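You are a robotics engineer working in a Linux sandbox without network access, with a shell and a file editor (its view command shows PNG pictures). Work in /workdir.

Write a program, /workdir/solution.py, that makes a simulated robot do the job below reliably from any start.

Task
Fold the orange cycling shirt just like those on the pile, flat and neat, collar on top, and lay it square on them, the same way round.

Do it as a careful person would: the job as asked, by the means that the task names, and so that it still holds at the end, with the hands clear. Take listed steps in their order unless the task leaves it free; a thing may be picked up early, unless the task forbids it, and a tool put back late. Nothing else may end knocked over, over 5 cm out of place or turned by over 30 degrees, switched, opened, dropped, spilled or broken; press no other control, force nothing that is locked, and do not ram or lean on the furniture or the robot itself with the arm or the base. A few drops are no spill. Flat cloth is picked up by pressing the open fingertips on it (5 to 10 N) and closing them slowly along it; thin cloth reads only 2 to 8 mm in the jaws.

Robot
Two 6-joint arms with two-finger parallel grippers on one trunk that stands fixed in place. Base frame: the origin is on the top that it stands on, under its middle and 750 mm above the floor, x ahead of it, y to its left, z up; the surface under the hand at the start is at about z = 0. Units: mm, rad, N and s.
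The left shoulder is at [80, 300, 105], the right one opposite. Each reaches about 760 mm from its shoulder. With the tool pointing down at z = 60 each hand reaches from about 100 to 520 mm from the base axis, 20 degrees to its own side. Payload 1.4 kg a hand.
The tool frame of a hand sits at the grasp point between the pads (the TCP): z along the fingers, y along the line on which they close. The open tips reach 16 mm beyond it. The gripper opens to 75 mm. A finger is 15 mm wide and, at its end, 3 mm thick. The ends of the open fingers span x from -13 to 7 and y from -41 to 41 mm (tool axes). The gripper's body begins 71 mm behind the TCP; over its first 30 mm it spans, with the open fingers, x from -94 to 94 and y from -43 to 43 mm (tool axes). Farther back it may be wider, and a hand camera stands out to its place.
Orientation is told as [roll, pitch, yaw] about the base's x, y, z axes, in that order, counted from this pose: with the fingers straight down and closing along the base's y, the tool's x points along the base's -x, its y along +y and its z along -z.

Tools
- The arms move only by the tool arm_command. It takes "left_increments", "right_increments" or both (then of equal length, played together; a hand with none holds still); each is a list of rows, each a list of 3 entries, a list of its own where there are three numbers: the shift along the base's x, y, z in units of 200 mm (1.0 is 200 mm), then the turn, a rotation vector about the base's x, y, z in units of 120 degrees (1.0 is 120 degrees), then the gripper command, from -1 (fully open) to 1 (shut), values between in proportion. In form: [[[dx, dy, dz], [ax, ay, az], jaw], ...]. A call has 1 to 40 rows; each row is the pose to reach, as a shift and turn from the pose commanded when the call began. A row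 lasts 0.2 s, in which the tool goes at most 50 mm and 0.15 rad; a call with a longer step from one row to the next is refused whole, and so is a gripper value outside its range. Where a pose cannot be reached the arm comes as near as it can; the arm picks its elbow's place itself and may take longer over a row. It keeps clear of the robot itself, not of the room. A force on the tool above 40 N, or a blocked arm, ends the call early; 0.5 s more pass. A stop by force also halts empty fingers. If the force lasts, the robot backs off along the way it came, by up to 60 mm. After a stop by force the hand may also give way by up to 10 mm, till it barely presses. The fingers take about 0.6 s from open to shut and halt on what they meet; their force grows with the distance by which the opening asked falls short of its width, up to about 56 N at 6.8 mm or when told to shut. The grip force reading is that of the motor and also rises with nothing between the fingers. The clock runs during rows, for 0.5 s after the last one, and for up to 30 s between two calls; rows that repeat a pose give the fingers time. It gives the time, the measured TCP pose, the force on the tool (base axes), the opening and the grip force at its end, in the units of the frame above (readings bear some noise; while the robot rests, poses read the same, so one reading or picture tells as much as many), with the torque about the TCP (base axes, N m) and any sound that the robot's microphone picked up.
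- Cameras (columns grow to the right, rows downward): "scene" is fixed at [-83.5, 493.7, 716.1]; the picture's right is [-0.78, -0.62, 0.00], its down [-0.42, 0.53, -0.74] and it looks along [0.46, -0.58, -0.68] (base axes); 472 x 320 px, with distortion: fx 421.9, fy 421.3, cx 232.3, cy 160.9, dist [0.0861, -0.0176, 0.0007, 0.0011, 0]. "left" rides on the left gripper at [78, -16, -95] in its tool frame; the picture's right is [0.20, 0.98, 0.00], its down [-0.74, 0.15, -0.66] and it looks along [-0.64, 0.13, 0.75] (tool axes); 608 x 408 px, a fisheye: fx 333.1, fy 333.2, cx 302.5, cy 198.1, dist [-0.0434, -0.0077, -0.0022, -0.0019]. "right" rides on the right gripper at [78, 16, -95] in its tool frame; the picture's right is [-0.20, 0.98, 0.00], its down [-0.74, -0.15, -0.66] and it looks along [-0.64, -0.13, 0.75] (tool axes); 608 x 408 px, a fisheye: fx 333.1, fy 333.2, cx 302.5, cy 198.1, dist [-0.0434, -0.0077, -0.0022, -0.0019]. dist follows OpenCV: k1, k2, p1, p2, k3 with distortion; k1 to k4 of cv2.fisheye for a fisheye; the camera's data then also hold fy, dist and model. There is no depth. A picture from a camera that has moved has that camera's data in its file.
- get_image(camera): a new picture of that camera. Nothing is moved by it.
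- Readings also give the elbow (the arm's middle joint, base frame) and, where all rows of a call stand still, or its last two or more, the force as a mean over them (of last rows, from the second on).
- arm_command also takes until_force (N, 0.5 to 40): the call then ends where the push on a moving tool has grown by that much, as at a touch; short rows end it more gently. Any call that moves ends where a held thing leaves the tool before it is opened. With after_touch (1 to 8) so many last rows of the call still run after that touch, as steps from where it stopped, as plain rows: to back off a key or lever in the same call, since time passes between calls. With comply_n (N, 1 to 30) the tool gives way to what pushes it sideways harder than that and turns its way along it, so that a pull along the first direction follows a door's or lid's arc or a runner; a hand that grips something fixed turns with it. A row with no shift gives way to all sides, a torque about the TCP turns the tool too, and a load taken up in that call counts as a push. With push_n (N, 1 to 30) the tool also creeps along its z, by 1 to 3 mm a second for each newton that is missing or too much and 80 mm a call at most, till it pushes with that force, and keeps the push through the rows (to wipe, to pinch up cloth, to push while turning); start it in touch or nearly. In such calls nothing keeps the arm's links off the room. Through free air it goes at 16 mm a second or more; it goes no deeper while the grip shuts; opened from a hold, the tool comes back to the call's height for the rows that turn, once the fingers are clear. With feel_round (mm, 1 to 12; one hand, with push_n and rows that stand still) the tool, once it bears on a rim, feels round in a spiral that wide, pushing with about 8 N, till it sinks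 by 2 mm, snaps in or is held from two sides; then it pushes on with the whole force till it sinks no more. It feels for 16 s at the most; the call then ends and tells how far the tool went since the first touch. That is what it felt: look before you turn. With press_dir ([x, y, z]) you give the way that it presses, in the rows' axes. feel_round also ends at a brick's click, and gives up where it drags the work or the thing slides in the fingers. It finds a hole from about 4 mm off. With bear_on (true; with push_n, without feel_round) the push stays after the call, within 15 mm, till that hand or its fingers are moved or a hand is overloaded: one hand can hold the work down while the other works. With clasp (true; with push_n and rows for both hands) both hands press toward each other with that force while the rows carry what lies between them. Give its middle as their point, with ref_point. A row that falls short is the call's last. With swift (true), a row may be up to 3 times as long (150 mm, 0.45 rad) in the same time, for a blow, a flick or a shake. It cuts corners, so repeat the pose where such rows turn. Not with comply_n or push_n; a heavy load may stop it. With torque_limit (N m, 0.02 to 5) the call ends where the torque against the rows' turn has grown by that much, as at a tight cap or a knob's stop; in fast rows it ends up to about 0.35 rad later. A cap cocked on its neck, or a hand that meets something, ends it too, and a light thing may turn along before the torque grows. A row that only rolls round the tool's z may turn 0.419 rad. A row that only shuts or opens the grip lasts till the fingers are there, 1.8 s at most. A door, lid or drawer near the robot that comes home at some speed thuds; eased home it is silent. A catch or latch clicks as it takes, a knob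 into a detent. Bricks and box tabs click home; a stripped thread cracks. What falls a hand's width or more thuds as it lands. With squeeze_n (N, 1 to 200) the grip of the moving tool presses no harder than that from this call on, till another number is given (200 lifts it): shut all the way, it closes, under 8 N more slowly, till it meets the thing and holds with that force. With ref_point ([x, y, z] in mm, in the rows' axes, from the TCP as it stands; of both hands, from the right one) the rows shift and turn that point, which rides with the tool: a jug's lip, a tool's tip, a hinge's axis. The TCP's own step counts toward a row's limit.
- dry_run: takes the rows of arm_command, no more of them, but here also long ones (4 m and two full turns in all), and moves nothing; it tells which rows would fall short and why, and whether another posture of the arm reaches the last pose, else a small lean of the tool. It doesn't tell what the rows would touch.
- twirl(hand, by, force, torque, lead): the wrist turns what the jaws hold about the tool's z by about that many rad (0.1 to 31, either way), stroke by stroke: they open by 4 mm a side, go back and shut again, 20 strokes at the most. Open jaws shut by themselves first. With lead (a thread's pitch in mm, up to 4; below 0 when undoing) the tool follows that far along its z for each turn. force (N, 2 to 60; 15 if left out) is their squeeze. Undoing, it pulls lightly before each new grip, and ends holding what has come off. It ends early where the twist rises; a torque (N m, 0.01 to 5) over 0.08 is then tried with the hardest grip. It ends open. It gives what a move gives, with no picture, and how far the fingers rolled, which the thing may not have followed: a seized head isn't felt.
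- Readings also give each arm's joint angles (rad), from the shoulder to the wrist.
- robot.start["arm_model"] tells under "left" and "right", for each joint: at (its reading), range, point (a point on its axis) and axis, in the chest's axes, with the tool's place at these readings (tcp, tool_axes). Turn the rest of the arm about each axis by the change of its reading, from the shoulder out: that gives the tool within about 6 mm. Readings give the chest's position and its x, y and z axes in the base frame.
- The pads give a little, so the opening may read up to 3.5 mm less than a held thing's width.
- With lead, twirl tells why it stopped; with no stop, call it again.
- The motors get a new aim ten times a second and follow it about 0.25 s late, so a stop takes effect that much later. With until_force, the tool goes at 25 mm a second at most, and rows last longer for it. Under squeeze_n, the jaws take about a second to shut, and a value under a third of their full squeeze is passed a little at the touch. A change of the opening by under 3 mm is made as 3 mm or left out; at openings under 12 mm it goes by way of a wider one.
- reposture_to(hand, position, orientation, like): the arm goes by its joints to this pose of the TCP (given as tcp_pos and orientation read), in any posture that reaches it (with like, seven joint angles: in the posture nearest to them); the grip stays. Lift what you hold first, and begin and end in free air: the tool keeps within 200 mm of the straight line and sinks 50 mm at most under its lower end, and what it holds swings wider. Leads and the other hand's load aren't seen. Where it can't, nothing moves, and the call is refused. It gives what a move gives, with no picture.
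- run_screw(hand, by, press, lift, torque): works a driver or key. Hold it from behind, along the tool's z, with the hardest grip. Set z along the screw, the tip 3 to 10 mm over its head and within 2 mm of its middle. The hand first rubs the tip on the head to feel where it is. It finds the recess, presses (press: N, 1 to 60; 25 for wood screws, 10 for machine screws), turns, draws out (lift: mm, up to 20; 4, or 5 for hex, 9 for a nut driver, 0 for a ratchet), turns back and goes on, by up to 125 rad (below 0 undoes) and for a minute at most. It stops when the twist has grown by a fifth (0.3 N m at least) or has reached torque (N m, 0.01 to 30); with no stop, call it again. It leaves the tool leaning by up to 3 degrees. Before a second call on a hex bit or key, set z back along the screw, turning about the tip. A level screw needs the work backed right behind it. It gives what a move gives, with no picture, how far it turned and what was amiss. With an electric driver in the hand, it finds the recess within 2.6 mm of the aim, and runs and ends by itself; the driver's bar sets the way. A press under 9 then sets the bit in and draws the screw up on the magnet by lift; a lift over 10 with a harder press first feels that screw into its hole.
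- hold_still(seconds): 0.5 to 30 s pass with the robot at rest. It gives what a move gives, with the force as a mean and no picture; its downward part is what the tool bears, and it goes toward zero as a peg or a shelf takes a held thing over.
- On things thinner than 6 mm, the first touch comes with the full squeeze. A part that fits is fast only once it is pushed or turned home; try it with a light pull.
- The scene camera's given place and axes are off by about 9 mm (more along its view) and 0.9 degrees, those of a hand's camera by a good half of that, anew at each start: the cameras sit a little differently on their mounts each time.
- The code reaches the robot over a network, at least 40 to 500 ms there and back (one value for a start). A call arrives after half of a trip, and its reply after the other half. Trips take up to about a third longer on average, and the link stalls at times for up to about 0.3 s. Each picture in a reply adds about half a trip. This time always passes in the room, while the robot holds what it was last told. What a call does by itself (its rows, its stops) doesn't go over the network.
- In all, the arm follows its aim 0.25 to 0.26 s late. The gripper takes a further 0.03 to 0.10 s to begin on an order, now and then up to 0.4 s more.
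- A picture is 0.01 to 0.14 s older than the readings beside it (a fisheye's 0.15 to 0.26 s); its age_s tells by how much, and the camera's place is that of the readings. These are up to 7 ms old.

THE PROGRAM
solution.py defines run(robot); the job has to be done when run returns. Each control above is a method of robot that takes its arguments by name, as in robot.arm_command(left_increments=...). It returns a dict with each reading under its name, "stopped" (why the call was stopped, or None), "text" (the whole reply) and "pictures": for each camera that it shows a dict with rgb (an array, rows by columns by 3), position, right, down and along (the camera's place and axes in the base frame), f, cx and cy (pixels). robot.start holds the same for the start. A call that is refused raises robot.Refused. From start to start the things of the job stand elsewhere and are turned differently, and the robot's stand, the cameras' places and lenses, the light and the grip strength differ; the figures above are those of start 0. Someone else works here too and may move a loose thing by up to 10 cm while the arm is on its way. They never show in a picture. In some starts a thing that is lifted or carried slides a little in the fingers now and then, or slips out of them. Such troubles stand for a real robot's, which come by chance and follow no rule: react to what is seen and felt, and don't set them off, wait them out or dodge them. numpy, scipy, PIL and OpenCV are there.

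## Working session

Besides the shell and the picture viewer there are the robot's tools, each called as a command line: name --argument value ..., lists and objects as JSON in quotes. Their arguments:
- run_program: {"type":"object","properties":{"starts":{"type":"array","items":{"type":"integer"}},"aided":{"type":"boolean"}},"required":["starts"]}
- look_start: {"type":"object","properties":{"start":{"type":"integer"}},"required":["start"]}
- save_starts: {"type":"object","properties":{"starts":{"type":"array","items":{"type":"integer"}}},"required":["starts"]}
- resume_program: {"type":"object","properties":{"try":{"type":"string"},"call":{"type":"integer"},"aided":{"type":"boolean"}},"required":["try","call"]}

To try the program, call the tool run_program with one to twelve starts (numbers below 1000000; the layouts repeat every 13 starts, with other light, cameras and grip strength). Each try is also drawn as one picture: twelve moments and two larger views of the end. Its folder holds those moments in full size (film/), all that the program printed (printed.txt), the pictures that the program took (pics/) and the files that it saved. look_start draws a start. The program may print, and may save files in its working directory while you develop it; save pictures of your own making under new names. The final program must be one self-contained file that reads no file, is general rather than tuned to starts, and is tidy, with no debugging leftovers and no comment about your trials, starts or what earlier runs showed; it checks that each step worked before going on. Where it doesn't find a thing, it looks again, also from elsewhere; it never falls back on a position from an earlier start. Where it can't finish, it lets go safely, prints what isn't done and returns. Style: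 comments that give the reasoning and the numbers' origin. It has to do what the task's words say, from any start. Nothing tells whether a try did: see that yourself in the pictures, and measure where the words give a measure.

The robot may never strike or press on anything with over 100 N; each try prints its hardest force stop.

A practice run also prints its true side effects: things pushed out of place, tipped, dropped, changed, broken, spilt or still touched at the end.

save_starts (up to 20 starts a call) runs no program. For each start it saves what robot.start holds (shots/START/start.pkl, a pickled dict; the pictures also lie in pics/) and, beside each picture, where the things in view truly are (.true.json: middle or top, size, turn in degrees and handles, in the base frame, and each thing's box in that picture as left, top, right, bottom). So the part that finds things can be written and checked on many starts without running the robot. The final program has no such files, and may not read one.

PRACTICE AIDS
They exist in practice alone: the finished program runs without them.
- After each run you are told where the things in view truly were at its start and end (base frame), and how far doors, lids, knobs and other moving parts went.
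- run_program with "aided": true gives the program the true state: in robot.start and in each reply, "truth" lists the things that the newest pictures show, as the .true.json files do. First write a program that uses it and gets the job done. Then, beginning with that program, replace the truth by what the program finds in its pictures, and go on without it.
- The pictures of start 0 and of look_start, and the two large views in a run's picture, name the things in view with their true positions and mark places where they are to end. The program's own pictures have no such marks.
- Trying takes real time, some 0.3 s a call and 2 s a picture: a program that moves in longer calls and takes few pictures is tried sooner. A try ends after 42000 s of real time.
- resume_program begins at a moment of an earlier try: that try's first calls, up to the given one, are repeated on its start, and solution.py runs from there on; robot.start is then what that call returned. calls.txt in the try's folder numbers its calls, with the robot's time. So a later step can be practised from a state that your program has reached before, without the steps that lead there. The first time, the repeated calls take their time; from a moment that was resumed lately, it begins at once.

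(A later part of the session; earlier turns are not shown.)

```bash
cd /workdir; cat old/src13/d_job.py
```

```text
# ---------------------------------------------------------------- handling cloth

P = dict(vh=76, wide=8, apex=0.58, bulge=25, swing=(0.15, 0.4, 0.65, 0.88), sleeve_iron=25, push=10, slide_push=8,
         half='collar', half_apex=0.5, half_open=30, half_in=9, half_short=30, half_z=20, half_iron=55, half_step=30,
         side_open=44, side_in=8, drag_z=45, drag_short=22, roll_z=115, stop=False, bear=235)

GAP = 28.0          # mm between the pile and the folded shirt beside it
RING = np.array([toward(a) for a in np.arange(0, 6.2, 0.5)])
ONE_PLY = 1.55      # mm; a doubled ply reads 1.3 in the jaws, the shirt's two plies 2.4 or more


def arc(start, end, headings, height, z_end, shares=(0.1, 0.28, 0.5, 0.7, 0.88), bulge=(0, 0)):
    """Goals that turn a flap over. Cloth does not stretch, so the tips must stay inside the half
    circle about the crease."""
    return [aim_at(start + (end - start) * f + np.sin(np.pi * f) * np.asarray(bulge),
                   10 + (z_end - 10) * f + (height - (10 + z_end) / 2) * np.sin(np.pi * f)**0.8,
                   headings[0] + (headings[1] - headings[0]) * f) for f in (*shares, 1.0)]


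def mirror(point, a, b):
    d = unit(np.subtract(b, a))
    return 2 * (a + d * ((np.asarray(point) - a) @ d)) - point


def part(ways, first, last=None):
    return {arm: postures[first:last] for arm, postures in ways.items()}


def step_of(ways, i):
    return {arm: way[i] for arm, way in ways.items()}


def pressing(postures, newtons):
    return {arm: arm.pressed(q, newtons) for arm, q in postures.items()}


def hover(grips, opening):
    """Brings the open fingertips 55 mm over their grips. Of two hands, the one that is high
    over the work goes first."""
    over = shifted(grips, [0, 0, 55], True)
    high = shifted(over, [0, 0, 55])
    for arm in sorted(grips, key=lambda arm: -arm.tip()[0][2]):
        arm.travel(high[arm], opening=opening)
    if move(through(over), 40, opening):
        raise Trouble("a hand could not get down to the table")
    note("hover", *grips)


def set_down(grips):
    """Lowers the fingertips till they touch. Returns by how much each is higher than planned."""
    # Leaning, the 20 mm wide tips touch with a corner.
    depths = [[0, 0, 10 * abs(arm.tip(q)[1][2, 0]) - 4] for arm, q in grips.items()]
    move(through(shifted(grips, depths, True)), 16, touching=True)
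    return [[0, 0, arm.tip()[0][2] - arm.tip(q)[0][2]] for arm, q in grips.items()]


def pinch(grips, opening):
    """Presses the hovering fingertips on the cloth, closes them slowly and lifts a little.
    Tells whether each hand has both plies."""
    touch = shifted(grips, set_down(grips), True)
    rows = through(*(pressing(touch, P['push'] + 0.6 * (-1)**i) for i in range(15)))
    move(rows, 16, [opening] * 2 + list(np.linspace(opening, 0, 13)[1:]) + [0], touching=True)
    note("shut", *grips)
    move(through(shifted(grips, [0, 0, 24], True)), 14, 0)
    note("pinched", *grips)
    return holding(grips, ONE_PLY)


def holding(arms, least=0.5):
    return all(arm.read("finger_gap") > least for arm in arms)


def aimed(arms):
    return {arm: arm.aimed_posture() for arm in arms}


def rise(arms):
    """Up to 120 mm at least, from where a quick move clears the pile; two hands also draw apart."""
    now = aimed(arms)
    tips = np.array([arm.tip(q)[0] for arm, q in now.items()])
    up = np.outer(np.maximum(45, 120 - tips[:, 2]), [0, 0, 1])
    move(through(shifted(now, up / 2), shifted(now, up + (tips - tips.mean(0)) * [0.4, 0.4, 0])), 35)


def let_go(arms, forward=np.zeros(2), opening=30, iron=0):
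    """Opens while moving on by `forward`, so that no finger rakes the flap back, and rises."""
    now, clear = aimed(arms), forward + iron * unit(forward)
    steps = [shifted(now, by) for by in (at(forward / 2, 0), at(forward, 0), at(clear, 0), at(clear, 14))]
    move(through(*steps), 15, [opening / 2] + [opening] * 3)
    rise(arms)


def carry(ways, step, swift=False):
    """Moves held cloth along the ways. Where a hand loses it, the hands go back the way they came,
    which lays the cloth as it was, and let go. Tells whether they got through."""
    done = 0
    for _ in range(3):
        stopped = move(part(ways, done), step, 0, swift=swift)
        if not stopped and holding(ways):
            return True
        arm = next(iter(ways))
        done = max(1, int(np.argmin([np.linalg.norm(arm.tip(q)[0] - arm.tip()[0]) for q in ways[arm]])))
        note("stopped", stopped, done)
        if not holding(ways):
            break
    if any(holding([arm]) for arm in ways):
        move({arm: way[done::-1] for arm, way in ways.items()}, 25, 0)
    let_go(ways)
    return False


def displacement(arm, expected, z):
    """How far the cloth's edges near a hovering hand lie from the expected ones, as its own camera
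    sees them, or None if they are not there at all."""
    seen = arm.picture().edges_near(arm.tip()[0][:2], 120, z)[::3]
    if len(seen) < 12:
        note("inplace", arm.hand, len(seen))
        return None
    tree = cKDTree(expected)
    # The small second term keeps the shift along a straight edge, which cannot be seen, at zero.
    fit = least_squares(lambda d: np.r_[tree.query(seen - d + 100)[0], 0.3 * (d - 100)], [100.0, 100.0], loss="cauchy", f_scale=4, diff_step=0.01)
    note("inplace", arm.hand, len(seen), fit.x - 100, float(np.median(fit.fun[:-2])))
    return fit.x - 100 if np.median(fit.fun[:-2]) < 5 and np.linalg.norm(fit.x - 100) < 28 else None


def fit_box(points, frame):
    """The packet whose outline these points are, and which lies roughly along `frame`."""
    for _ in range(2):
        left, right = side_lines(frame.local(points))
        frame = frame.moved([0, (left[1] + right[1]) / 2], np.arctan((left[0] + right[0]) / 2))
    u = frame.local(points)[:, 0]
    near, far = np.percentile(u, [1, 92])
    left, right = side_lines(frame.local(points) - [(near + far) / 2, 0])
    return Packet(frame.moved([(near + far) / 2, 0]), far - near, left[1] - right[1])


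def placed(shape, origins, angles):
    """The shape's points for each of these origins and angles; a shape for each will do too."""
    c, s = np.cos(angles)[:, None], np.sin(angles)[:, None]
    return origins[:, None] + np.stack([c * shape[..., 0] - s * shape[..., 1], s * shape[..., 0] + c * shape[..., 1]], -1)


def candidates(xs, ys, degrees):
    x, y, a = (g.ravel() for g in np.meshgrid(xs, ys, np.radians(degrees)))
    return np.c_[x, y], a


def rim(length, width):
    corners = box(length, width)
    return along_line(np.vstack([corners, corners[:1]]), 45)


def pushed(pile, origins, angles, pushes, share=1.0, gap=0.0):
    """Where the pile and the fingertips are after a share of these pushes (bearing in the pile's frame,
    length, curvature). The fingers slip along its side, so it only goes ahead and in curves, like a cart."""
    way, far, bend = pushes.T
    by = share * far * bend
    chord = share * far * np.sinc(by / 2 / np.pi)
    origins = placed(np.c_[chord, 0 * chord][:, None], origins, angles + way + by / 2)[:, 0]
    # Friction resists a curve with the force times 6000 mm^2 (between the values for a slab that bears
    # evenly and at its corners) times the curvature; the fingertips stand that far off the middle.
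    depth = np.where(np.abs(np.cos(way)) > 0.5, pile.length, pile.width) / 2 + 10 + gap
    return origins, angles + by, placed(np.c_[-depth, -6000 * bend][:, None], origins, angles + way + by)[:, 0]


class Job:
    def __init__(self, robot):
        self.robot = robot
        left, right = self.arms = [Arm(robot, hand) for hand in HANDS]
        left.other, right.other = right, left
        self.last = self.frame = self.shirt = self.pile = self.table = self.outline = self.packet = None
        self.doubted = False

    # ------------------------------------------------------------ choosing arms

    def alone(self, arm):
        arm.other.park()
        self.last = arm
        return arm

    def one_hand(self, ways, level=1):
        """The postures of the arm that goes one of these ways with least strain."""
        plans = [plan({arm: way}, level) for arm in self.arms for way in ways
                 if max(arm.reach(goal[0][:2]) for goal in way) < 700]
        postures, cost = min(plans, key=lambda p: p[1] - 3 * (self.last in p[0]), default=(None, np.inf))
        if cost > 60:
            raise Trouble("the cloth is out of reach")
        note("plan", postures, cost)
        self.alone(*postures)
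        return postures

    def two_hands(self, ways):
        """Both arms' postures for two ways side by side, shared out in the easier manner."""
        plans = [plan(dict(zip(self.arms, pair))) for pair in (ways, ways[::-1])
                 if pair[0][0][0][1] > pair[1][0][0][1] - 100]
        postures, cost = min(plans, key=lambda p: p[1])
        note("plan", postures, cost)
        if cost > 75:
            raise Trouble("the cloth is out of the two hands' reach")
        return postures

    def strain(self, grips):
        """How far the worst of the grips, left and right hand's in turn, lies from the middle of
        the arms' reach, which is easy from 220 to 580 mm."""
        return np.maximum(*(np.abs(arm.reach(grips[..., i::2, :]) - 400).max(-1) for i, arm in enumerate(self.arms)))

    # ------------------------------------------------------------ looking

    def look(self, region, side=0):
        arm = min(self.arms, key=lambda arm: arm.reach(region.mean(0)) - 120 * (arm is self.last))
        return self.alone(arm).look(region, side)

    def survey(self):
        views = [View(self.robot.start["pictures"][arm.hand], arm) for arm in self.arms]
        seen = np.vstack([view.shirt_outline(2.5) for view in views])
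        middle = np.clip(np.median(seen, axis=0), [330, -260], [430, 260]) if len(seen) else np.array([350.0, 0])
        views.append(self.look(middle + 250 * RING))
        near = self.last
        frame, misfit = find_flat_shirt(views[-1].shirt_outline(2.5))
        outline = frame.world(along_line(Shirt().outline, 60))
        for arm in sorted(self.arms, key=lambda a: a is not near):
            self.alone(arm)
            if arm is not near:
                views.append(arm.look(outline))
            first = np.sign(arm.posture()[5])
            # One view from low down, with the wrist as it is when it pinches.
            middle = frame.world([200, 0]) - arm.base
            out = np.clip((np.linalg.norm(middle) - 420) / 400, 0, 0.6)
            arm.travel(np.array([-arm.side * bearing(middle), 0.1 + out, 1.5 - out, 1.43, np.pi / 2, 0]))
            views.append(arm.picture())
            views.append(arm.look(outline, -first))
        self.frame, self.shirt, misfit = calibrate(views, frame)
        note("calibrated", self, misfit)
        self.find_pile(views)
        self.table = Table(views, self.pile)
        note("table", self)

    def find_pile(self, views):
        """Looks where the views hint at a pile, then all over the table, and adds its views to them."""
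        places, tried = [(300, y) for y in (0, 250, -250, 480, -480)] + [(500, y) for y in (200, -200)], []
        for _ in range(10):
            hints = [np.median(view.on_plane(rays, 30), axis=0) for view in views[::-1] if view.shut
                     for rays, _ in pile_edges(view) if len(rays) > 100]
            fresh = [np.array(p, float) for p in hints + places if p[0] > 120 and min(arm.reach(p) for arm in self.arms) < 560
                     and all(np.linalg.norm(p - old) > 60 for old in tried)]
            if not fresh:
                break
            tried.append(fresh[0])
            views.append(self.look(fresh[0] + 190 * RING))
            rays = pile_edge(views[-1], 30)
            if rays is not None:
                middle = fit_packet(views[-1].on_plane(rays, 30))[0].origin
                views.append(self.last.look(middle + 170 * RING, -np.sign(self.last.posture()[5])))
                other = pile_edge(views[-1], 30)
                if other is not None:
                    # Two views give the height only to 12 mm or so, but a shirt adds 21 mm to it.
                    height = 21.0 * np.clip(np.round(pile_height(views[-2:], (rays, other)) / 21), 2, 5)
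                    height = 42.0
                    self.pile = Packet(*fit_packet(views[-1].on_plane(other, height - 10))[:3], height)
                    note("pile", self)
                    return
        raise Trouble("the pile of folded shirts was not found")

    def watch_pile(self):
        for radius in (170, 280):
            view = self.look(self.pile.frame.origin + radius * RING)
            rays = pile_edge(view, self.pile.height - 10)
            if rays is not None:
                self.pile.frame = fit_packet(view.on_plane(rays, self.pile.height - 10))[0]
                note("pile", self)
                return
        raise Trouble("the pile is no longer to be seen")

    def watch(self, folded=()):
        """Looks at the shirt from above, brings its frame up to date and returns its outline in it.
        The marks are the edges that folding leaves in place: collar, mid-hem and any unfolded side."""
        shirt, wide = self.shirt, 150 if len(folded) == 2 else 260
        view = self.look(self.frame.world([(u, v) for u in (-30, 120, 280, shirt.length + 20) for v in (-wide, 0, wide)]))
        self.outline = view.shirt_outline(4)
        marks = [along_line(np.vstack([shirt.half[3::-1], shirt.half[1:4] * [1, -1]]), 3),
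                 along_line([(shirt.length, -60), (shirt.length, 60)], 6)]
        marks += [along_line(shirt.half[4:] * [1, side], 25) for side in (1, -1) if side not in folded]
        self.frame, share = follow(self.frame, np.vstack(marks), self.outline)
        note("watch", self, view, share)
        return self.frame.local(self.outline)

    def watch_packet(self):
        packet = self.packet
        view = self.look(packet.frame.origin + 180 * RING)
        self.outline = view.shirt_outline(packet.height + 9)
        self.packet = fit_box(self.outline, packet.frame)
        self.packet.height = packet.height
        note("packet", self, view)
        return self.packet.frame.local(self.outline)

    # ------------------------------------------------------------ folding

    def take(self, ways, opening, expected, z=4, shares=(1, 0.5)):
        """Pinches the cloth at the start of the ways, or else leaves it and says so. Each hand first
        makes up for what its camera and its readings show it to be off."""
        grips = step_of(ways, 0)
        hover(grips, opening)
        shifts = [displacement(arm, expected, z) for arm in grips]
        # Someone may have moved the cloth. If a fresh look has just confirmed its place, that counts.
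        self.doubted = any(shift is None for shift in shifts) and not self.doubted
        if self.doubted:
            rise(ways)
            return False
        shifts = [(0 if shift is None else shift) + limit((arm.tip(q)[0] - arm.tip()[0])[:2], 10)
< truncated lines 312-344 >
...def sticking_out(self, outline, side):
        """How far the flap on this side stands out of the strip, which should be as wide as the pile."""
        far = (side * outline[outline[:, 0] > 250, 1]).max() - self.pile.width / 2
        note("edge", side, float(far))
        return far

    def slide(self, start, goal, z, firsts=(np.pi / 2, np.pi / 4, -np.pi / 4, 0)):
        """Slides the cloth under the frame `start` to `goal` with two fingertips pressed on it."""
        ways, least = [], wrap(goal.angle - start.angle)
        for swing in (least, least - 2 * np.pi * np.sign(least)):
            shares = np.linspace(0, 1, 7 if abs(swing) > 0.8 else 4)
            frames = [start.between(goal, min(1, (1.5 if abs(swing) > 2 else 1) * s), swing * s) for s in shares]
            if abs(swing) < 3.9:
                ways += [[aim_at(f.origin, z, f.angle + first) for f in frames] for first in firsts]
        ways = self.one_hand(ways, 9)
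        (arm, way), = ways.items()
        hover({arm: way[0]}, 74)
        higher = set_down({arm: way[0]})
        steps = [shifted({arm: q}, higher, True) for q in way]
        move(through(*(pressing(step, P['slide_push']) for step in steps[:1] + steps)), 16, touching=True)
        note("laid", arm)
        # The soft wrist trails its aim; making up for that at the end brings the load to its goal.
        tip, tool = arm.tip()
        wanted, wanted_tool = arm.tip(steps[-1][arm])
        heading = 2 * bearing(wanted_tool[:, 1]) - bearing(tool[:, 1])
        beyond = solve({arm: (wanted + at(limit((wanted - tip)[:2], 25), 0), heading, wanted_tool[:, 2])}, steps[-1], True)[0]
        move(through(pressing(beyond, P['slide_push'])), 10, touching=True)
        here = {arm: arm.posture()}
        move(through(pressing(here, P['slide_push'] / 2), shifted(here, [0, 0, 25]), shifted(here, [0, 0, 110])), 30)

    def bring_in_reach(self):
        """Slides the strip, if need be, to the nearest free place where both hands reach both its ends."""
        half, middle = self.shirt.length / 2, self.frame.moved([self.shirt.length / 2, 0])

        def strain(origins, angles):
            grips = placed(np.array([(u, v) for u in (6 - half, half - 10) for v in (74, -74)]), origins, angles)
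            # Over a shoulder, the gripper's rail stands out 85 mm toward the mast; and the right arm swings little outward.
            rails = placed(np.array([(-80 - half, 74), (-80 - half, -74)]), origins, angles)
            x, y = (grips[:, 1] - self.arms[1].base).T
            return np.max([self.strain(grips), P['bear'] + 2 * (52 - np.linalg.norm(rails, axis=-1).min(1)), P['bear'] - y - 0.28 * x], axis=0)

        if strain(middle.origin[None], np.array([middle.angle]))[0] < P['bear']:
            return False
        origins, angles = candidates(np.arange(280, 480, 10), np.arange(-300, 301, 10), np.degrees(middle.angle) + np.arange(-40, 41, 5))
        points = placed(rim(2 * half + 10, 200), origins, angles)
        free = self.table.margin(points).min(1) > 0
        free[free] = edge_distance(points[free].reshape(-1, 2), self.pile.corners()).reshape(free.sum(), -1).min(1) > 40
        if not free.any():
            raise Trouble("there is no room to fold the shirt")
        origins, angles = origins[free], angles[free]
        cost = np.maximum(strain(origins, angles), P['bear'] - 35) + 0.2 * np.linalg.norm(origins - middle.origin, axis=1) + 60 * np.abs(angles - middle.angle)
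        goal = Frame(origins[np.argmin(cost)], angles[np.argmin(cost)])
        note("goal", middle.origin, float(np.degrees(middle.angle)), goal.origin, float(np.degrees(goal.angle)), float(cost.min()))
        self.slide(middle, goal, 4, (0, 0.4, -0.4))
        self.frame = goal.moved([-half, 0])
        return True

    def fold_in_half(self, outline):
        """Pinches one end of the strip by its corners, lays it on the other and strokes it flat."""
        f, length = self.frame, self.shirt.length
        way_u = 1 if P['half'] == 'collar' else -1
        lines = side_lines(outline)
        ends = {1: outline[outline[:, 0] < 60], -1: outline[outline[:, 0] > length - 60]}
        start, finish = ends[way_u], ends[-way_u]
        middles = [(end[:, 1].max() + end[:, 1].min()) / 2 for end in (start, finish)]
        half = np.ptp(start[:, 1]) / 2 - 17
        note("strip", *lines, *middles, float(half))
        ways = []
        for side in (1, -1):
            edges = [way * (way * end[np.abs(end[:, 1] - middle - side * half) < 8, 0]).min()
                     for way, end, middle in zip((way_u, -way_u), (start, finish), middles)]
            held = f.world([edges[0] + way_u * P['half_in'], middles[0] + side * half])
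            target = f.world([(length if way_u > 0 else 0) - way_u * P['half_short'], middles[1] + side * (half - 2)])
            ways.append([aim_at(held, 2, f.angle)] + arc(held, target, [f.angle] * 2, P['half_apex'] * length / 2, P['half_z']))
        ways = self.two_hands(ways)
        if not (self.take(ways, P['half_open'], self.outline) and carry(part(ways, 1), P['half_step'])):
            return False
        note("laid", *ways)
        let_go(ways, 20 * way_u * f.axes[0], 16, P['half_iron'] - 20)
        self.packet = Packet(f.moved([length - 100, middles[1]], np.pi) if way_u > 0 else f.moved([100, middles[1]]), 0, 0)
        return True

    # ------------------------------------------------------------ stacking

    def beside(self, pile_frame):
        return pile_frame.moved([0, -(self.pile.width + self.packet.width) / 2 - GAP])

    def lay_strain(self, origins, angles):
        """`strain` for drawing the shirt onto a pile that stands so; more if it has no room beside that."""
        half, width = self.pile.width / 2, self.packet.width
        first = -half - GAP - (8 if P['half'] == 'collar' else width - 8)
        grips = placed(np.array([(u, v) for v in (first, half - 20) for u in (-68, 88)]), origins, angles)
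        room = self.table.margin(placed(box(self.packet.length, width) - [0, half + GAP + width / 2], origins, angles)).min(1)
        return np.minimum(self.strain(grips), self.strain(grips[:, ::-1])) + 3 * np.maximum(10 - room, 0)

    def best_pushes(self, cost, shirt=None):
        """The first of the best one or two pushes toward a place that `cost` finds good, clear of the
        shirt, and where they lead. No push, if the pile is best left alone."""
        pile, f = self.pile, self.pile.frame
        kinds = np.array(list(itertools.product(np.arange(4) * np.pi / 2, np.r_[20:120:20, 120:400:30], np.arange(-4, 4.1, 1) / 1000)))

        def outcomes(origin, angle):
            fine = np.ones(len(kinds), bool)
            for share, gap in ((0, 30), (0.5, 0), (1, 0)):
                ends, turns, tips = pushed(pile, origin[None], np.full(len(kinds), angle), kinds, share, gap)
                fine &= np.abs(np.min([arm.reach(tips) for arm in self.arms], axis=0) - 375) < 165
                fine &= self.table.margin(placed(box(pile.length, pile.width), ends, turns)).min(1) > 10 * (share > 0) - 10
                if shirt:
                    for points, room in ((ends, pile.width / 2 + 20), (tips, 70)):
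                        fine &= np.linalg.norm(points - shirt.frame.origin, axis=1) > room + shirt.length / 2
            return ends, turns, np.where(fine, 0.05 * kinds[:, 1] + 1500 * np.abs(kinds[:, 2]), np.inf)

        plans = [(cost(f.origin[None], np.array([f.angle]))[0], None, f)]
        ends, turns, efforts = outcomes(f.origin, f.angle)
        for kind, end, angle, effort, left in zip(kinds, ends, turns, efforts, cost(ends, turns)):
            if np.isfinite(effort):
                then_ends, then_turns, then = outcomes(end, angle)
                then += cost(then_ends, then_turns)
                i = np.argmin(then)
                plans += [(effort + left, kind, Frame(end, angle)), (effort + 20 + then[i], kind, Frame(then_ends[i], then_turns[i]))]
        return min(plans, key=lambda p: p[0])[1:]

    def push_pile(self, kind):
        """Pushes the pile by its lowest shirt's edge."""
        pile, f = self.pile, self.pile.frame
        way = []
        for share, gap in [(0, 30)] + [(s, 0) for s in np.linspace(0, 1, 6)]:
            (end,), (angle,), (tip,) = pushed(pile, f.origin[None], np.array([f.angle]), kind[None], share, gap)
            ahead = toward(angle + kind[0])
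            way.append(aim_at(tip, 8, bearing(ahead) + np.pi / 2, 0.4 * ahead))
        note("goal", kind * [2 / np.pi, 1, 1000], end, float(np.degrees(wrap(angle))))
        ways = self.one_hand([way], 7)
        hover(shifted(step_of(ways, 0), [0, 0, 20]), 74)
        move(ways, 18, touching=True)
        back = shifted(step_of(ways, -1), at(-25 * ahead, 0))
        move(through(back, shifted(back, [0, 0, 110])), 30)
        pile.frame = Frame(end, angle)

    def too_far(self, origins, angles):
        return 2 * np.maximum(self.lay_strain(origins, angles) - 195, 0) + 300 * np.maximum(np.abs(wrap(angles)) - 0.7, 0)

    def pile_in_reach(self):
        f = self.pile.frame
        return self.lay_strain(f.origin[None], np.array([f.angle]))[0] < 220

    def draw_pile_near(self):
        """Brings the pile within both hands' reach, if it is not."""
        for _ in range(4):
            kind = None if self.pile_in_reach() else self.best_pushes(self.too_far, self.packet)[0]
            if kind is None:
                return
            self.push_pile(kind)
            self.watch_pile()

    def put_pile_back(self, home):
        """Pushes the pile home, following it by the shirt on top."""
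        def away(origins, angles):
            return np.linalg.norm(origins - home.origin, axis=1) + 90 * np.abs(wrap(angles - home.angle))

        under = self.packet.frame.seen(self.pile.frame)
        for _ in range(4):
            f = self.pile.frame
            kind = None if away(f.origin[None], np.array([f.angle]))[0] < 28 else self.best_pushes(away)[0]
            if kind is None:
                return
            self.push_pile(kind)
            self.packet.frame = self.pile.frame
            self.watch_packet()
            self.pile.frame = self.packet.frame.moved(*under)
            note("final", self, self.last.picture())

    def turn_round(self):
        """Turns the folded shirt the pile's way, on a free place near where the pile is to stand."""
        packet = self.packet
        pile = self.pile.frame if self.pile_in_reach() else self.best_pushes(self.too_far)[1]
        radius = np.hypot(packet.length, packet.width) / 2
        origins, _ = candidates(np.arange(150, 480, 10), np.arange(-300, 301, 10), [0])
        room = np.minimum(self.table.margin(origins) + 10, edge_distance(origins, self.pile.corners(pile)) - 25)
        reach = np.min([np.abs(arm.reach(origins) - 340) for arm in self.arms], axis=0)
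        cost = np.linalg.norm(origins - self.beside(pile).origin, axis=1) + 5 * np.maximum(radius - room, 0) + 2 * np.maximum(reach - 90, 0)
        goal = Frame(origins[np.argmin(cost)], pile.angle)
        note("goal", goal.origin, float(np.degrees(goal.angle)), pile.origin)
        self.slide(packet.frame, goal, 6)
        packet.frame = goal

    def line_up(self):
        """Slides the folded shirt beside the pile; returns its outline there."""
        for _ in range(3):
            outline, goal = self.watch_packet(), self.beside(self.pile.frame)
            (u, v), angle = goal.seen(self.packet.frame)
            if abs(u) < 25 and -30 < v < 14 and abs(angle) < 0.14:
                break
            self.slide(self.packet.frame, goal, 6)
            self.packet.frame = goal
        else:
            outline = self.watch_packet()
        return outline

    def lay_ways(self, outline):
        packet, f, goal, height = self.packet, self.packet.frame, self.pile.frame, self.pile.height
        side = 1 if P['half'] == 'collar' else -1
        swing, ways = wrap(goal.angle - f.angle), []
        for u in (46 - packet.length / 2, packet.length / 2 - 26):
            edge = side * (side * outline[np.abs(outline[:, 0] - u) < 10, 1]).max()
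            held, heading = f.world([u, edge - side * P['side_in']]), f.angle + np.pi / 2
            if side > 0:
                end = goal.world([u, edge - P['drag_short']])
                way = [aim_at(held + (end - held) * s, z, heading + swing * s) for s, z in
                       ((0, 45), (0.03, height + P['drag_z']), (0.3, height + P['drag_z']), (0.6, height + P['drag_z']), (0.85, height + 28), (1, height + 12))]
            else:
                way = arc(held, goal.world([u, -edge - 35]), [heading, heading + swing], P['roll_z'], height + 24)
            ways.append([aim_at(held, 2, heading)] + way)
        return ways

    def lay(self, outline):
        """Pinches the folded shirt's side and draws it up onto the pile."""
        packet, goal = self.packet, self.pile.frame
        ways = self.two_hands(self.lay_ways(outline))
        if not (self.take(ways, P['side_open'], self.outline, 9, [1] * 6) and carry(part(ways, 1, 4), 18)):
            return False
        note("apex", *ways)
        if not carry(part(ways, 4), 18):
            return False
        if P['half'] == 'collar':
            let_go(ways, 8 * goal.axes[1], 40)
        else:
            let_go(ways, 20 * goal.axes[1], 24, 35)
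        self.packet = Packet(goal, packet.length, packet.width, self.pile.height)
        return True

    def run(self):
        self.survey()
        folded = []
        for side in (1, -1):
            for attempt in range(4):
                if folded or attempt:
                    self.watch(folded)
                if self.fold_sleeve(side, attempt):
                    break
            else:
                raise Trouble("a sleeve could not be pinched")
            folded.append(side)
        outline = self.watch(folded)
        for side in (1, -1):
            self.sticking_out(outline, side)
        if self.bring_in_reach():
            outline = self.watch(folded)
        for attempt in range(4):
            if self.fold_in_half(outline):
                break
            outline = self.watch(folded)
        else:
            raise Trouble("the end of the shirt could not be pinched")
        self.watch_packet()
        self.watch_pile()
        home = self.pile.frame
        if P['half'] == 'collar' or not self.pile_in_reach():
            self.turn_round()
        self.draw_pile_near()
        for attempt in range(4):
            if self.lay(self.line_up()):
                break
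        else:
            raise Trouble("the folded shirt could not be lifted")
        self.watch_packet()
        note("final", self, self.last.picture())
        if not P['stop']:
            self.put_pile_back(home)
            for arm in self.arms:
                arm.park()


def run(robot):
    job = Job(robot)
    try:
        job.run()
    except Trouble as trouble:
        print("Not done:", trouble)
```

```bash
cd /workdir; sed -n 308,348p old/src13/d_job.py; echo ------------; cat src/d_job.py | sed -n 150,518p
```

```text
        if self.doubted:
            rise(ways)
            return False
        shifts = [(0 if shift is None else shift) + limit((arm.tip(q)[0] - arm.tip()[0])[:2], 10)
                  for shift, (arm, q) in zip(shifts, grips.items())]
        shifts = np.array([at(shift, 0) for shift in shifts])
        grips = shifted(grips, shifts, True)
        for i, share in enumerate(shares, 1):
            for arm, q in shifted(step_of(ways, i), share * shifts).items():
                ways[arm][i] = q
        move(through(shifted(grips, [0, 0, 32], True)), 30)
        if not pinch(grips, opening):
            move(through(shifted(grips, [0, 0, 12])), 14)
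            let_go(ways, opening=opening)
            return False
        return True

    def fold_sleeve(self, side, attempt):
        """Pinches a sleeve by its cuff and swings it, and the shirt's side with it, over the back."""
        f, cuff = self.frame, self.shirt.cuff * [1, side]
        inward = -side * normal(unit(cuff[1] - cuff[0]))
        crease = np.array([(0, side * (self.pile.width / 2 + P['wide'])), (self.shirt.length, side * P['vh'])])
        held = cuff.mean(0) + 20 * inward + (0, 0, 14, -14)[attempt] * unit(cuff[1] - cuff[0])
        outward = mirror(held + inward, *crease) - mirror(held, *crease)
        target = mirror(held, *crease) + 22 * outward
        heading = f.angle + bearing(inward)
        way = arc(f.world(held), f.world(target), (heading, heading + wrap(bearing(-outward) - bearing(inward))),
                  P['apex'] * np.linalg.norm(target - held) / 2, 14, P['swing'], P['bulge'] * f.axes[0])
        ways = self.one_hand([[aim_at(f.world(held), 2, heading)] + way])
        if not (self.take(ways, 30, f.world(along_line(self.shirt.outline, 1)))
                and carry(part(ways, 1, -1), P.get('swing_step', 125), 'swing_step' not in P) and carry(part(ways, -1), 20)):
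            return False
        note("laid", *ways)
        let_go(ways, -15 * outward @ f.axes, 24, P['sleeve_iron'])
        return True

    def sticking_out(self, outline, side):
        """How far the flap on this side stands out of the strip, which should be as wide as the pile."""
        far = (side * outline[outline[:, 0] > 250, 1]).max() - self.pile.width / 2
        note("edge", side, float(far))
        return far
------------

def rim(length, width):
    corners = box(length, width)
    return along_line(np.vstack([corners, corners[:1]]), 45)


class Job:
    def __init__(self, robot):
        self.robot = robot
        left, right = self.arms = [Arm(robot, hand) for hand in HANDS]
        left.other, right.other = right, left
        self.last = self.frame = self.shirt = self.pile = self.table = self.outline = self.packet = None
        self.doubted = False

    # ------------------------------------------------------------ choosing arms

    def alone(self, arm):
        arm.other.park()
        self.last = arm
        return arm

    def one_hand(self, ways, level=1):
        """The postures of the arm that goes one of these ways with least strain."""
        plans = [plan({arm: way}, level) for arm in self.arms for way in ways
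                 if max(arm.reach(goal[0][:2]) for goal in way) < 700]
        postures, cost = min(plans, key=lambda p: p[1] - 3 * (self.last in p[0]), default=(None, np.inf))
        note("plan", postures, cost)
        if cost > 60:
            raise Trouble("the cloth is out of reach")
        self.alone(*postures)
        return postures

    # ------------------------------------------------------------ looking

    def look(self, region, side=0):
        arm = min(self.arms, key=lambda arm: arm.reach(region.mean(0)) - 120 * (arm is self.last))
        return self.alone(arm).look(region, side)

    def survey(self):
        views = [View(self.robot.start["pictures"][arm.hand], arm) for arm in self.arms]
        seen = np.vstack([view.shirt_outline(2.5) for view in views])
        middle = np.clip(np.median(seen, axis=0), [330, -260], [430, 260]) if len(seen) else np.array([350.0, 0])
        views.append(self.look(middle + 250 * RING))
        near = self.last
        frame, misfit = find_flat_shirt(views[-1].shirt_outline(2.5))
        outline = frame.world(along_line(Shirt().outline, 60))
        for arm in sorted(self.arms, key=lambda a: a is not near):
            self.alone(arm)
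            if arm is not near:
                views.append(arm.look(outline))
            first = np.sign(arm.posture()[5])
            # One view from low down, with the wrist as it is when it pinches.
            middle = frame.world([200, 0]) - arm.base
            out = np.clip((np.linalg.norm(middle) - 420) / 400, 0, 0.6)
            arm.travel(np.array([-arm.side * bearing(middle), 0.1 + out, 1.5 - out, 1.43, np.pi / 2, 0]))
            views.append(arm.picture())
            views.append(arm.look(outline, -first))
        self.frame, self.shirt, misfit = calibrate(views, frame)
        note("calibrated", self, misfit)
        self.find_pile(views)
        self.table = Table(views, self.pile)
        note("table", self)

    def find_pile(self, views):
        """Looks where the views hint at a pile, then all over the table, and adds its views to them."""
        places, tried = [(300, y) for y in (0, 250, -250, 480, -480)] + [(500, y) for y in (200, -200)], []
        for _ in range(10):
            hints = [np.median(view.on_plane(rays, 30), axis=0) for view in views[::-1] if view.shut
                     for rays, _ in pile_edges(view) if len(rays) > 100]
            fresh = [np.array(p, float) for p in hints + places if p[0] > 120 and min(arm.reach(p) for arm in self.arms) < 560
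                     and all(np.linalg.norm(p - old) > 60 for old in tried)]
            if not fresh:
                break
            tried.append(fresh[0])
            views.append(self.look(fresh[0] + 190 * RING))
            rays = pile_edge(views[-1], 30)
            if rays is not None:
                middle = fit_packet(views[-1].on_plane(rays, 30))[0].origin
                views.append(self.last.look(middle + 170 * RING, -np.sign(self.last.posture()[5])))
                other = pile_edge(views[-1], 30)
                if other is not None:
                    # Two views give the height only to 12 mm or so, but a shirt adds 21 mm to it.
                    height = 21.0 * np.clip(np.round(pile_height(views[-2:], (rays, other)) / 21), 2, 5)
                    height = 42.0
                    self.pile = Packet(*fit_packet(views[-1].on_plane(other, height - 10))[:3], height)
                    note("pile", self)
                    return
        raise Trouble("the pile of folded shirts was not found")

    def watch_pile(self):
        for radius in (170, 280):
            view = self.look(self.pile.frame.origin + radius * RING)
            rays = pile_edge(view, self.pile.height - 10)
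            if rays is not None:
                self.pile.frame = fit_packet(view.on_plane(rays, self.pile.height - 10))[0]
                note("pile", self)
                return
        raise Trouble("the pile is no longer to be seen")

    def watch(self, folded=()):
        """Looks at the shirt from above, brings its frame up to date and returns its outline in it.
        The marks are the edges that folding leaves in place: collar, mid-hem and any unfolded side."""
        shirt, wide = self.shirt, 150 if len(folded) == 2 else 260
        view = self.look(self.frame.world([(u, v) for u in (-30, 120, 280, shirt.length + 20) for v in (-wide, 0, wide)]))
        self.outline = view.shirt_outline(4)
        marks = [along_line(np.vstack([shirt.half[3::-1], shirt.half[1:4] * [1, -1]]), 3),
                 along_line([(shirt.length, -60), (shirt.length, 60)], 6)]
        marks += [along_line(shirt.half[4:] * [1, side], 25) for side in (1, -1) if side not in folded]
        self.frame, share = follow(self.frame, np.vstack(marks), self.outline)
        note("watch", self, view, share)
        return self.frame.local(self.outline)

    def watch_packet(self):
        packet = self.packet
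        view = self.look(packet.frame.origin + 180 * RING)
        self.outline = view.shirt_outline(packet.height + 9)
        self.packet = fit_box(self.outline, packet.frame)
        self.packet.height = packet.height
        note("packet", self, view)
        return self.packet.frame.local(self.outline)

    # ------------------------------------------------------------ folding

    def take(self, ways, opening, expected, z=4, shares=(1, 0.5), least=ONE_PLY):
        """Pinches the cloth at the start of the ways, or else leaves it and says so. Each hand first
        makes up for what its camera and its readings show it to be off."""
        grips = step_of(ways, 0)
        hover(grips, opening)
        shifts = [displacement(arm, expected, z) for arm in grips]
        # Someone may have moved the cloth. If a fresh look has just confirmed its place, that counts.
        self.doubted = any(shift is None for shift in shifts) and not self.doubted
        if self.doubted:
            rise(ways)
            return False
        shifts = [(0 if shift is None else shift) + limit((arm.tip(q)[0] - arm.tip()[0])[:2], 10)
                  for shift, (arm, q) in zip(shifts, grips.items())]
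        shifts = np.array([at(shift, 0) for shift in shifts])
        grips = shifted(grips, shifts, True)
        for i, share in enumerate(shares, 1):
            for arm, q in shifted(step_of(ways, i), share * shifts).items():
                ways[arm][i] = q
        move(through(shifted(grips, [0, 0, 32], True)), 30)
        if not pinch(grips, opening, least):
            move(through(shifted(grips, [0, 0, 12])), 14)
            let_go(ways, opening=opening)
            return False
        return True

    def fold_sleeve(self, side, attempt):
        """Pinches a sleeve by its cuff and swings it, and the shirt's side with it, over the back."""
        f, cuff = self.frame, self.shirt.cuff * [1, side]
        inward = -side * normal(unit(cuff[1] - cuff[0]))
        crease = np.array([(0, side * (self.pile.width / 2 + P['wide'])), (self.shirt.length, side * P['vh'])])
        held = cuff.mean(0) + 20 * inward + (0, 0, 14, -14)[attempt] * unit(cuff[1] - cuff[0])
        outward = mirror(held + inward, *crease) - mirror(held, *crease)
        target = mirror(held, *crease) + 22 * outward
        heading = f.angle + bearing(inward)
        way = arc(f.world(held), f.world(target), (heading, heading + wrap(bearing(-outward) - bearing(inward))),
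                  P['apex'] * np.linalg.norm(target - held) / 2, 14, P['swing'], P['bulge'] * f.axes[0])
        ways = self.one_hand([[aim_at(f.world(held), 2, heading)] + way])
        if not (self.take(ways, 30, f.world(along_line(self.shirt.outline, 1)))
                and carry(part(ways, 1, -1), P.get('swing_step', 125), 'swing_step' not in P) and carry(part(ways, -1), 20)):
            return False
        note("laid", *ways)
        let_go(ways, -15 * outward @ f.axes, 24, P['sleeve_iron'])
        return True

    def sticking_out(self, outline, side):
        """How far the flap on this side stands out of the strip, which should be as wide as the pile."""
        far = (side * outline[outline[:, 0] > 250, 1]).max() - self.pile.width / 2
        note("edge", side, float(far))
        return far

    def slide(self, start, goal, z, firsts=(np.pi / 2, np.pi / 4, -np.pi / 4, 0)):
        """Slides the cloth under the frame `start` to `goal` with two fingertips pressed on it."""
        ways, least = [], wrap(goal.angle - start.angle)
        for swing in (least, least - 2 * np.pi * np.sign(least)):
            shares = np.linspace(0, 1, 7 if abs(swing) > 0.8 else 4)
            frames = [start.between(goal, min(1, (1.5 if abs(swing) > 2 else 1) * s), swing * s) for s in shares]
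            if abs(swing) < 3.9:
                ways += [[aim_at(f.origin, z, f.angle + first) for f in frames] for first in firsts]
        ways = self.one_hand(ways, 9)
        (arm, way), = ways.items()
        hover({arm: way[0]}, 74)
        higher = set_down({arm: way[0]})
        steps = [shifted({arm: q}, higher, True) for q in way]
        move(through(*(pressing(step, P['slide_push']) for step in steps[:1] + steps)), 16, touching=True)
        note("laid", arm)
        # The soft wrist trails its aim; making up for that at the end brings the load to its goal.
        tip, tool = arm.tip()
        wanted, wanted_tool = arm.tip(steps[-1][arm])
        heading = 2 * bearing(wanted_tool[:, 1]) - bearing(tool[:, 1])
        beyond = solve({arm: (wanted + at(limit((wanted - tip)[:2], 25), 0), heading, wanted_tool[:, 2])}, steps[-1], True)[0]
        move(through(pressing(beyond, P['slide_push'])), 10, touching=True)
        here = {arm: arm.posture()}
        move(through(pressing(here, P['slide_push'] / 2), shifted(here, [0, 0, 25]), shifted(here, [0, 0, 110])), 30)

    def bring_in_reach(self):
        """Slides the strip, if need be, to the nearest free place where a hand reaches both its ends."""
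        half, middle = self.shirt.length / 2, self.frame.moved([self.shirt.length / 2, 0])

        def strain(origins, angles):
            collar, hem = np.moveaxis(placed(np.array([(18 - half, 0), (half - 20, 0)]), origins, angles), 1, 0)
            x, y = (collar - self.arms[1].base).T
            reach = [np.maximum(225 - arm.reach(collar), arm.reach(hem) - (615 if P['half'] == 'collar' else 560)) for arm in self.arms]
            # The hand needs 120 mm to the mast, and the right arm swings little outward.
            return np.max([np.min(reach, axis=0), (120 if P['half'] == 'collar' else 0) - np.hypot(*collar.T), -y - 0.42 * x], axis=0)

        if strain(middle.origin[None], np.array([middle.angle]))[0] < 0:
            return False
        x, y = middle.origin
        origins, angles = candidates(x + np.arange(-150, 151, 5), y + np.arange(-150, 151, 10), np.degrees(middle.angle) + np.arange(-20, 21, 10))
        points = placed(rim(2 * half - 40, 190), origins, angles)
        free = self.table.margin(points).min(1) > 0
        free[free] = edge_distance(points[free].reshape(-1, 2), self.pile.corners()).reshape(free.sum(), -1).min(1) > 40
        if not free.any():
            raise Trouble("there is no room to fold the shirt")
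        origins, angles = origins[free], angles[free]
        cost = np.maximum(strain(origins, angles), -12) + 0.1 * np.linalg.norm(origins - middle.origin, axis=1) + 100 * np.abs(angles - middle.angle)
        goal = Frame(origins[np.argmin(cost)], angles[np.argmin(cost)])
        note("goal", middle.origin, float(np.degrees(middle.angle)), goal.origin, float(np.degrees(goal.angle)), float(cost.min()))
        self.slide(middle, goal, 4, (0, 0.4, -0.4))
        self.frame = goal.moved([-half, 0])
        return True

    def fold_in_half(self, outline):
        """Pinches the middle of one end of the strip, swings it onto the other and strokes it flat."""
        f, length = self.frame, self.shirt.length
        way_u = 1 if P['half'] == 'collar' else -1
        ends = [(0, outline[outline[:, 0] < 60, 1]), (length, outline[outline[:, 0] > length - 60, 1])][::way_u]
        start, finish = (np.array([u, (v.max() + v.min()) / 2]) for u, v in ends)
        note("strip", start, finish, float(np.ptp(ends[0][1])), float(np.ptp(ends[1][1])))
        along = unit(finish - start)
        held, target = f.world(start + P['half_in'] * along), f.world(finish - P['half_short'] * along)
        heading = bearing(target - held)
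        ways = self.one_hand([[aim_at(held, 2, heading)] + arc(held, target, [heading] * 2, P['half_apex'] * length / 2, P['half_z'], P['half_swing'])])
        if not (self.take(ways, P['half_open'], self.outline, least=0.5 if way_u > 0 else ONE_PLY)
                and carry(part(ways, 1, -1), P.get('half_step', 125), 'half_step' not in P) and carry(part(ways, -1), 20)):
            return False
        note("laid", *ways)
        let_go(ways, 20 * toward(heading), 16, P['half_iron'] - 20)
        self.packet = Packet(Frame(f.world(finish - 100 * along), heading + np.pi), 0, 0)
        return True

    # ------------------------------------------------------------ stacking

    def beside(self, pile_frame):
        return pile_frame.moved([0, -(self.pile.width + self.packet.width) / 2 - GAP])

    def turn_round(self):
        """Turns the folded shirt the pile's way, on a free place near the pile."""
        packet, pile = self.packet, self.pile.frame
        radius = np.hypot(packet.length, packet.width) / 2
        origins, _ = candidates(np.arange(150, 480, 10), np.arange(-300, 301, 10), [0])
        room = np.minimum(self.table.margin(origins) + 10, edge_distance(origins, self.pile.corners(pile)) - 25)
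        reach = np.min([np.abs(arm.reach(origins) - 340) for arm in self.arms], axis=0)
        cost = np.linalg.norm(origins - self.beside(pile).origin, axis=1) + 5 * np.maximum(radius - room, 0) + 2 * np.maximum(reach - 90, 0)
        goal = Frame(origins[np.argmin(cost)], pile.angle)
        note("goal", goal.origin, float(np.degrees(goal.angle)), pile.origin)
        self.slide(packet.frame, goal, 6)
        packet.frame = goal

    def line_up(self):
        """Slides the folded shirt beside the pile; returns its outline there."""
        for _ in range(2):
            outline, goal = self.watch_packet(), self.beside(self.pile.frame)
            (u, v), angle = goal.seen(self.packet.frame)
            if abs(u) < 25 and -40 < v < 14 and abs(angle) < 0.2:
                break
            self.slide(self.packet.frame, goal, 6)
            self.packet.frame = goal
        else:
            outline = self.watch_packet()
        return outline

    def drag_on(self, outline):
        """Pinches the folded shirt's side and draws it up onto the pile."""
        packet, f, goal, height = self.packet, self.packet.frame, self.pile.frame, self.pile.height
        swing = wrap(goal.angle - f.angle)
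        edge = outline[np.abs(outline[:, 0]) < 10, 1].max()
        held, heading, end = f.world([0, edge - P['side_in']]), f.angle + np.pi / 2, goal.world([0, edge - P['drag_short']])
        z = P['drag_z']
        way = [aim_at(held + (end - held) * s, z, heading + swing * s) for s, z in
               ((0, 2), (0, 45), (0.1, height + 0.7 * z), (0.35, height + z), (0.6, height + 0.85 * z), (0.85, height + 12 + 0.3 * z), (1, height + 12))]
        ways = self.one_hand([way])
        if not (self.take(ways, P['side_open'], self.outline, 9, [1] * 2) and carry(part(ways, 1, 4), 18)):
            return False
        note("apex", *ways)
        if not carry(part(ways, 4), 18):
            return False
        let_go(ways, 8 * goal.axes[1], 40)
        self.packet = Packet(goal, packet.length, packet.width, height)
        return True

    def lay(self, outline):
        """Lifts the folded shirt by the middle of its fold, turns it round as it hangs and lays it on the pile."""
        packet, goal, height = self.packet, self.pile.frame, self.pile.height
        across = outline[outline[:, 0] > packet.length / 2 - 60, 1]
        middle = (across.max() + across.min()) / 2
        fold = outline[np.abs(outline[:, 1] - middle) < 12, 0].max()
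        held, hang = packet.frame.moved([fold - P['fold_in'], middle]), packet.length - 10
        top, lifted = height + hang + 18, held.moved([-0.25 * hang, 0])
        end = (self.pile.length + packet.length) / 4 - P['lay_short']
        first = end - hang + 12
        least = wrap(goal.angle - held.angle + (P['half'] == 'hem') * np.pi)
        bow = max(0, 310 - (lifted.origin[0] + goal.world([first, 0])[0]) / 2)      # keeps the way clear of the shoulders
        ways = []
        for swing in (least, least - 2 * np.pi * np.sign(least)):
            way = [aim_at(held.origin, packet.height + 2, held.angle)]
            way += [aim_at(held.between(lifted, s * s, 0).origin, packet.height + 20 + (top - packet.height - 20) * s, held.angle) for s in (0.15, 0.55, 1)]
            way += [aim_at(lifted.between(goal.moved([first, 0]), s, 0).origin + [bow * np.sin(np.pi * s), 0], top, held.angle + swing * s) for s in np.arange(1, 6) / 5]
            for s in (0.15, 0.35, 0.55, 0.75, 0.9, 1):
                z = height + P['drop'] + hang * (P['lay_slope'] * (1 - s) + (1 - P['lay_slope']) * np.sqrt(1 - s * s))
                way.append(aim_at(goal.world([first + (end - first) * s, 0]), z, held.angle + swing))
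            ways.append(way)
        ways = self.one_hand(ways)
        if not self.take(ways, P['fold_open'], self.outline, packet.height + 9):
            return False
        for span, step in (((1, 4), 28), ((4, 9), 30), ((9, 12), P['lay_step']), ((12, None), P['lay_step'])):
            if not carry(part(ways, *span), step):
                return False
            if span[0] in (4, 9):
                note("apex", *ways)
        let_go(ways, 16 * goal.axes[0], 34, P['lay_iron'])
        self.packet = Packet(goal, packet.length, packet.width, height)
        return True

    def run(self):
        self.survey()
        folded = []
        for side in (1, -1):
            for attempt in range(4):
                if folded or attempt:
                    self.watch(folded)
                if self.fold_sleeve(side, attempt):
                    break
            else:
                raise Trouble("a sleeve could not be pinched")
            folded.append(side)
        outline = self.watch(folded)
        for side in (1, -1):
            self.sticking_out(outline, side)
        if self.bring_in_reach():
            outline = self.watch(folded)
        for attempt in range(3):
            if self.fold_in_half(outline):
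                break
            outline = self.watch(folded)
        else:
            raise Trouble("the end of the shirt could not be pinched")
        self.watch_pile()
        outline = self.watch_packet()
        if P['how'] == 'side':
            self.turn_round()
        for attempt in range(3):
            if self.drag_on(self.line_up()) if P['how'] == 'side' else self.lay(self.watch_packet() if attempt else outline):
                break
        else:
            raise Trouble("the folded shirt could not be lifted")
        self.watch_packet()
        note("final", self, self.last.picture())


def run(robot):
    job = Job(robot)
    try:
        job.run()
    except Trouble as trouble:
        print("Not done:", trouble)
```

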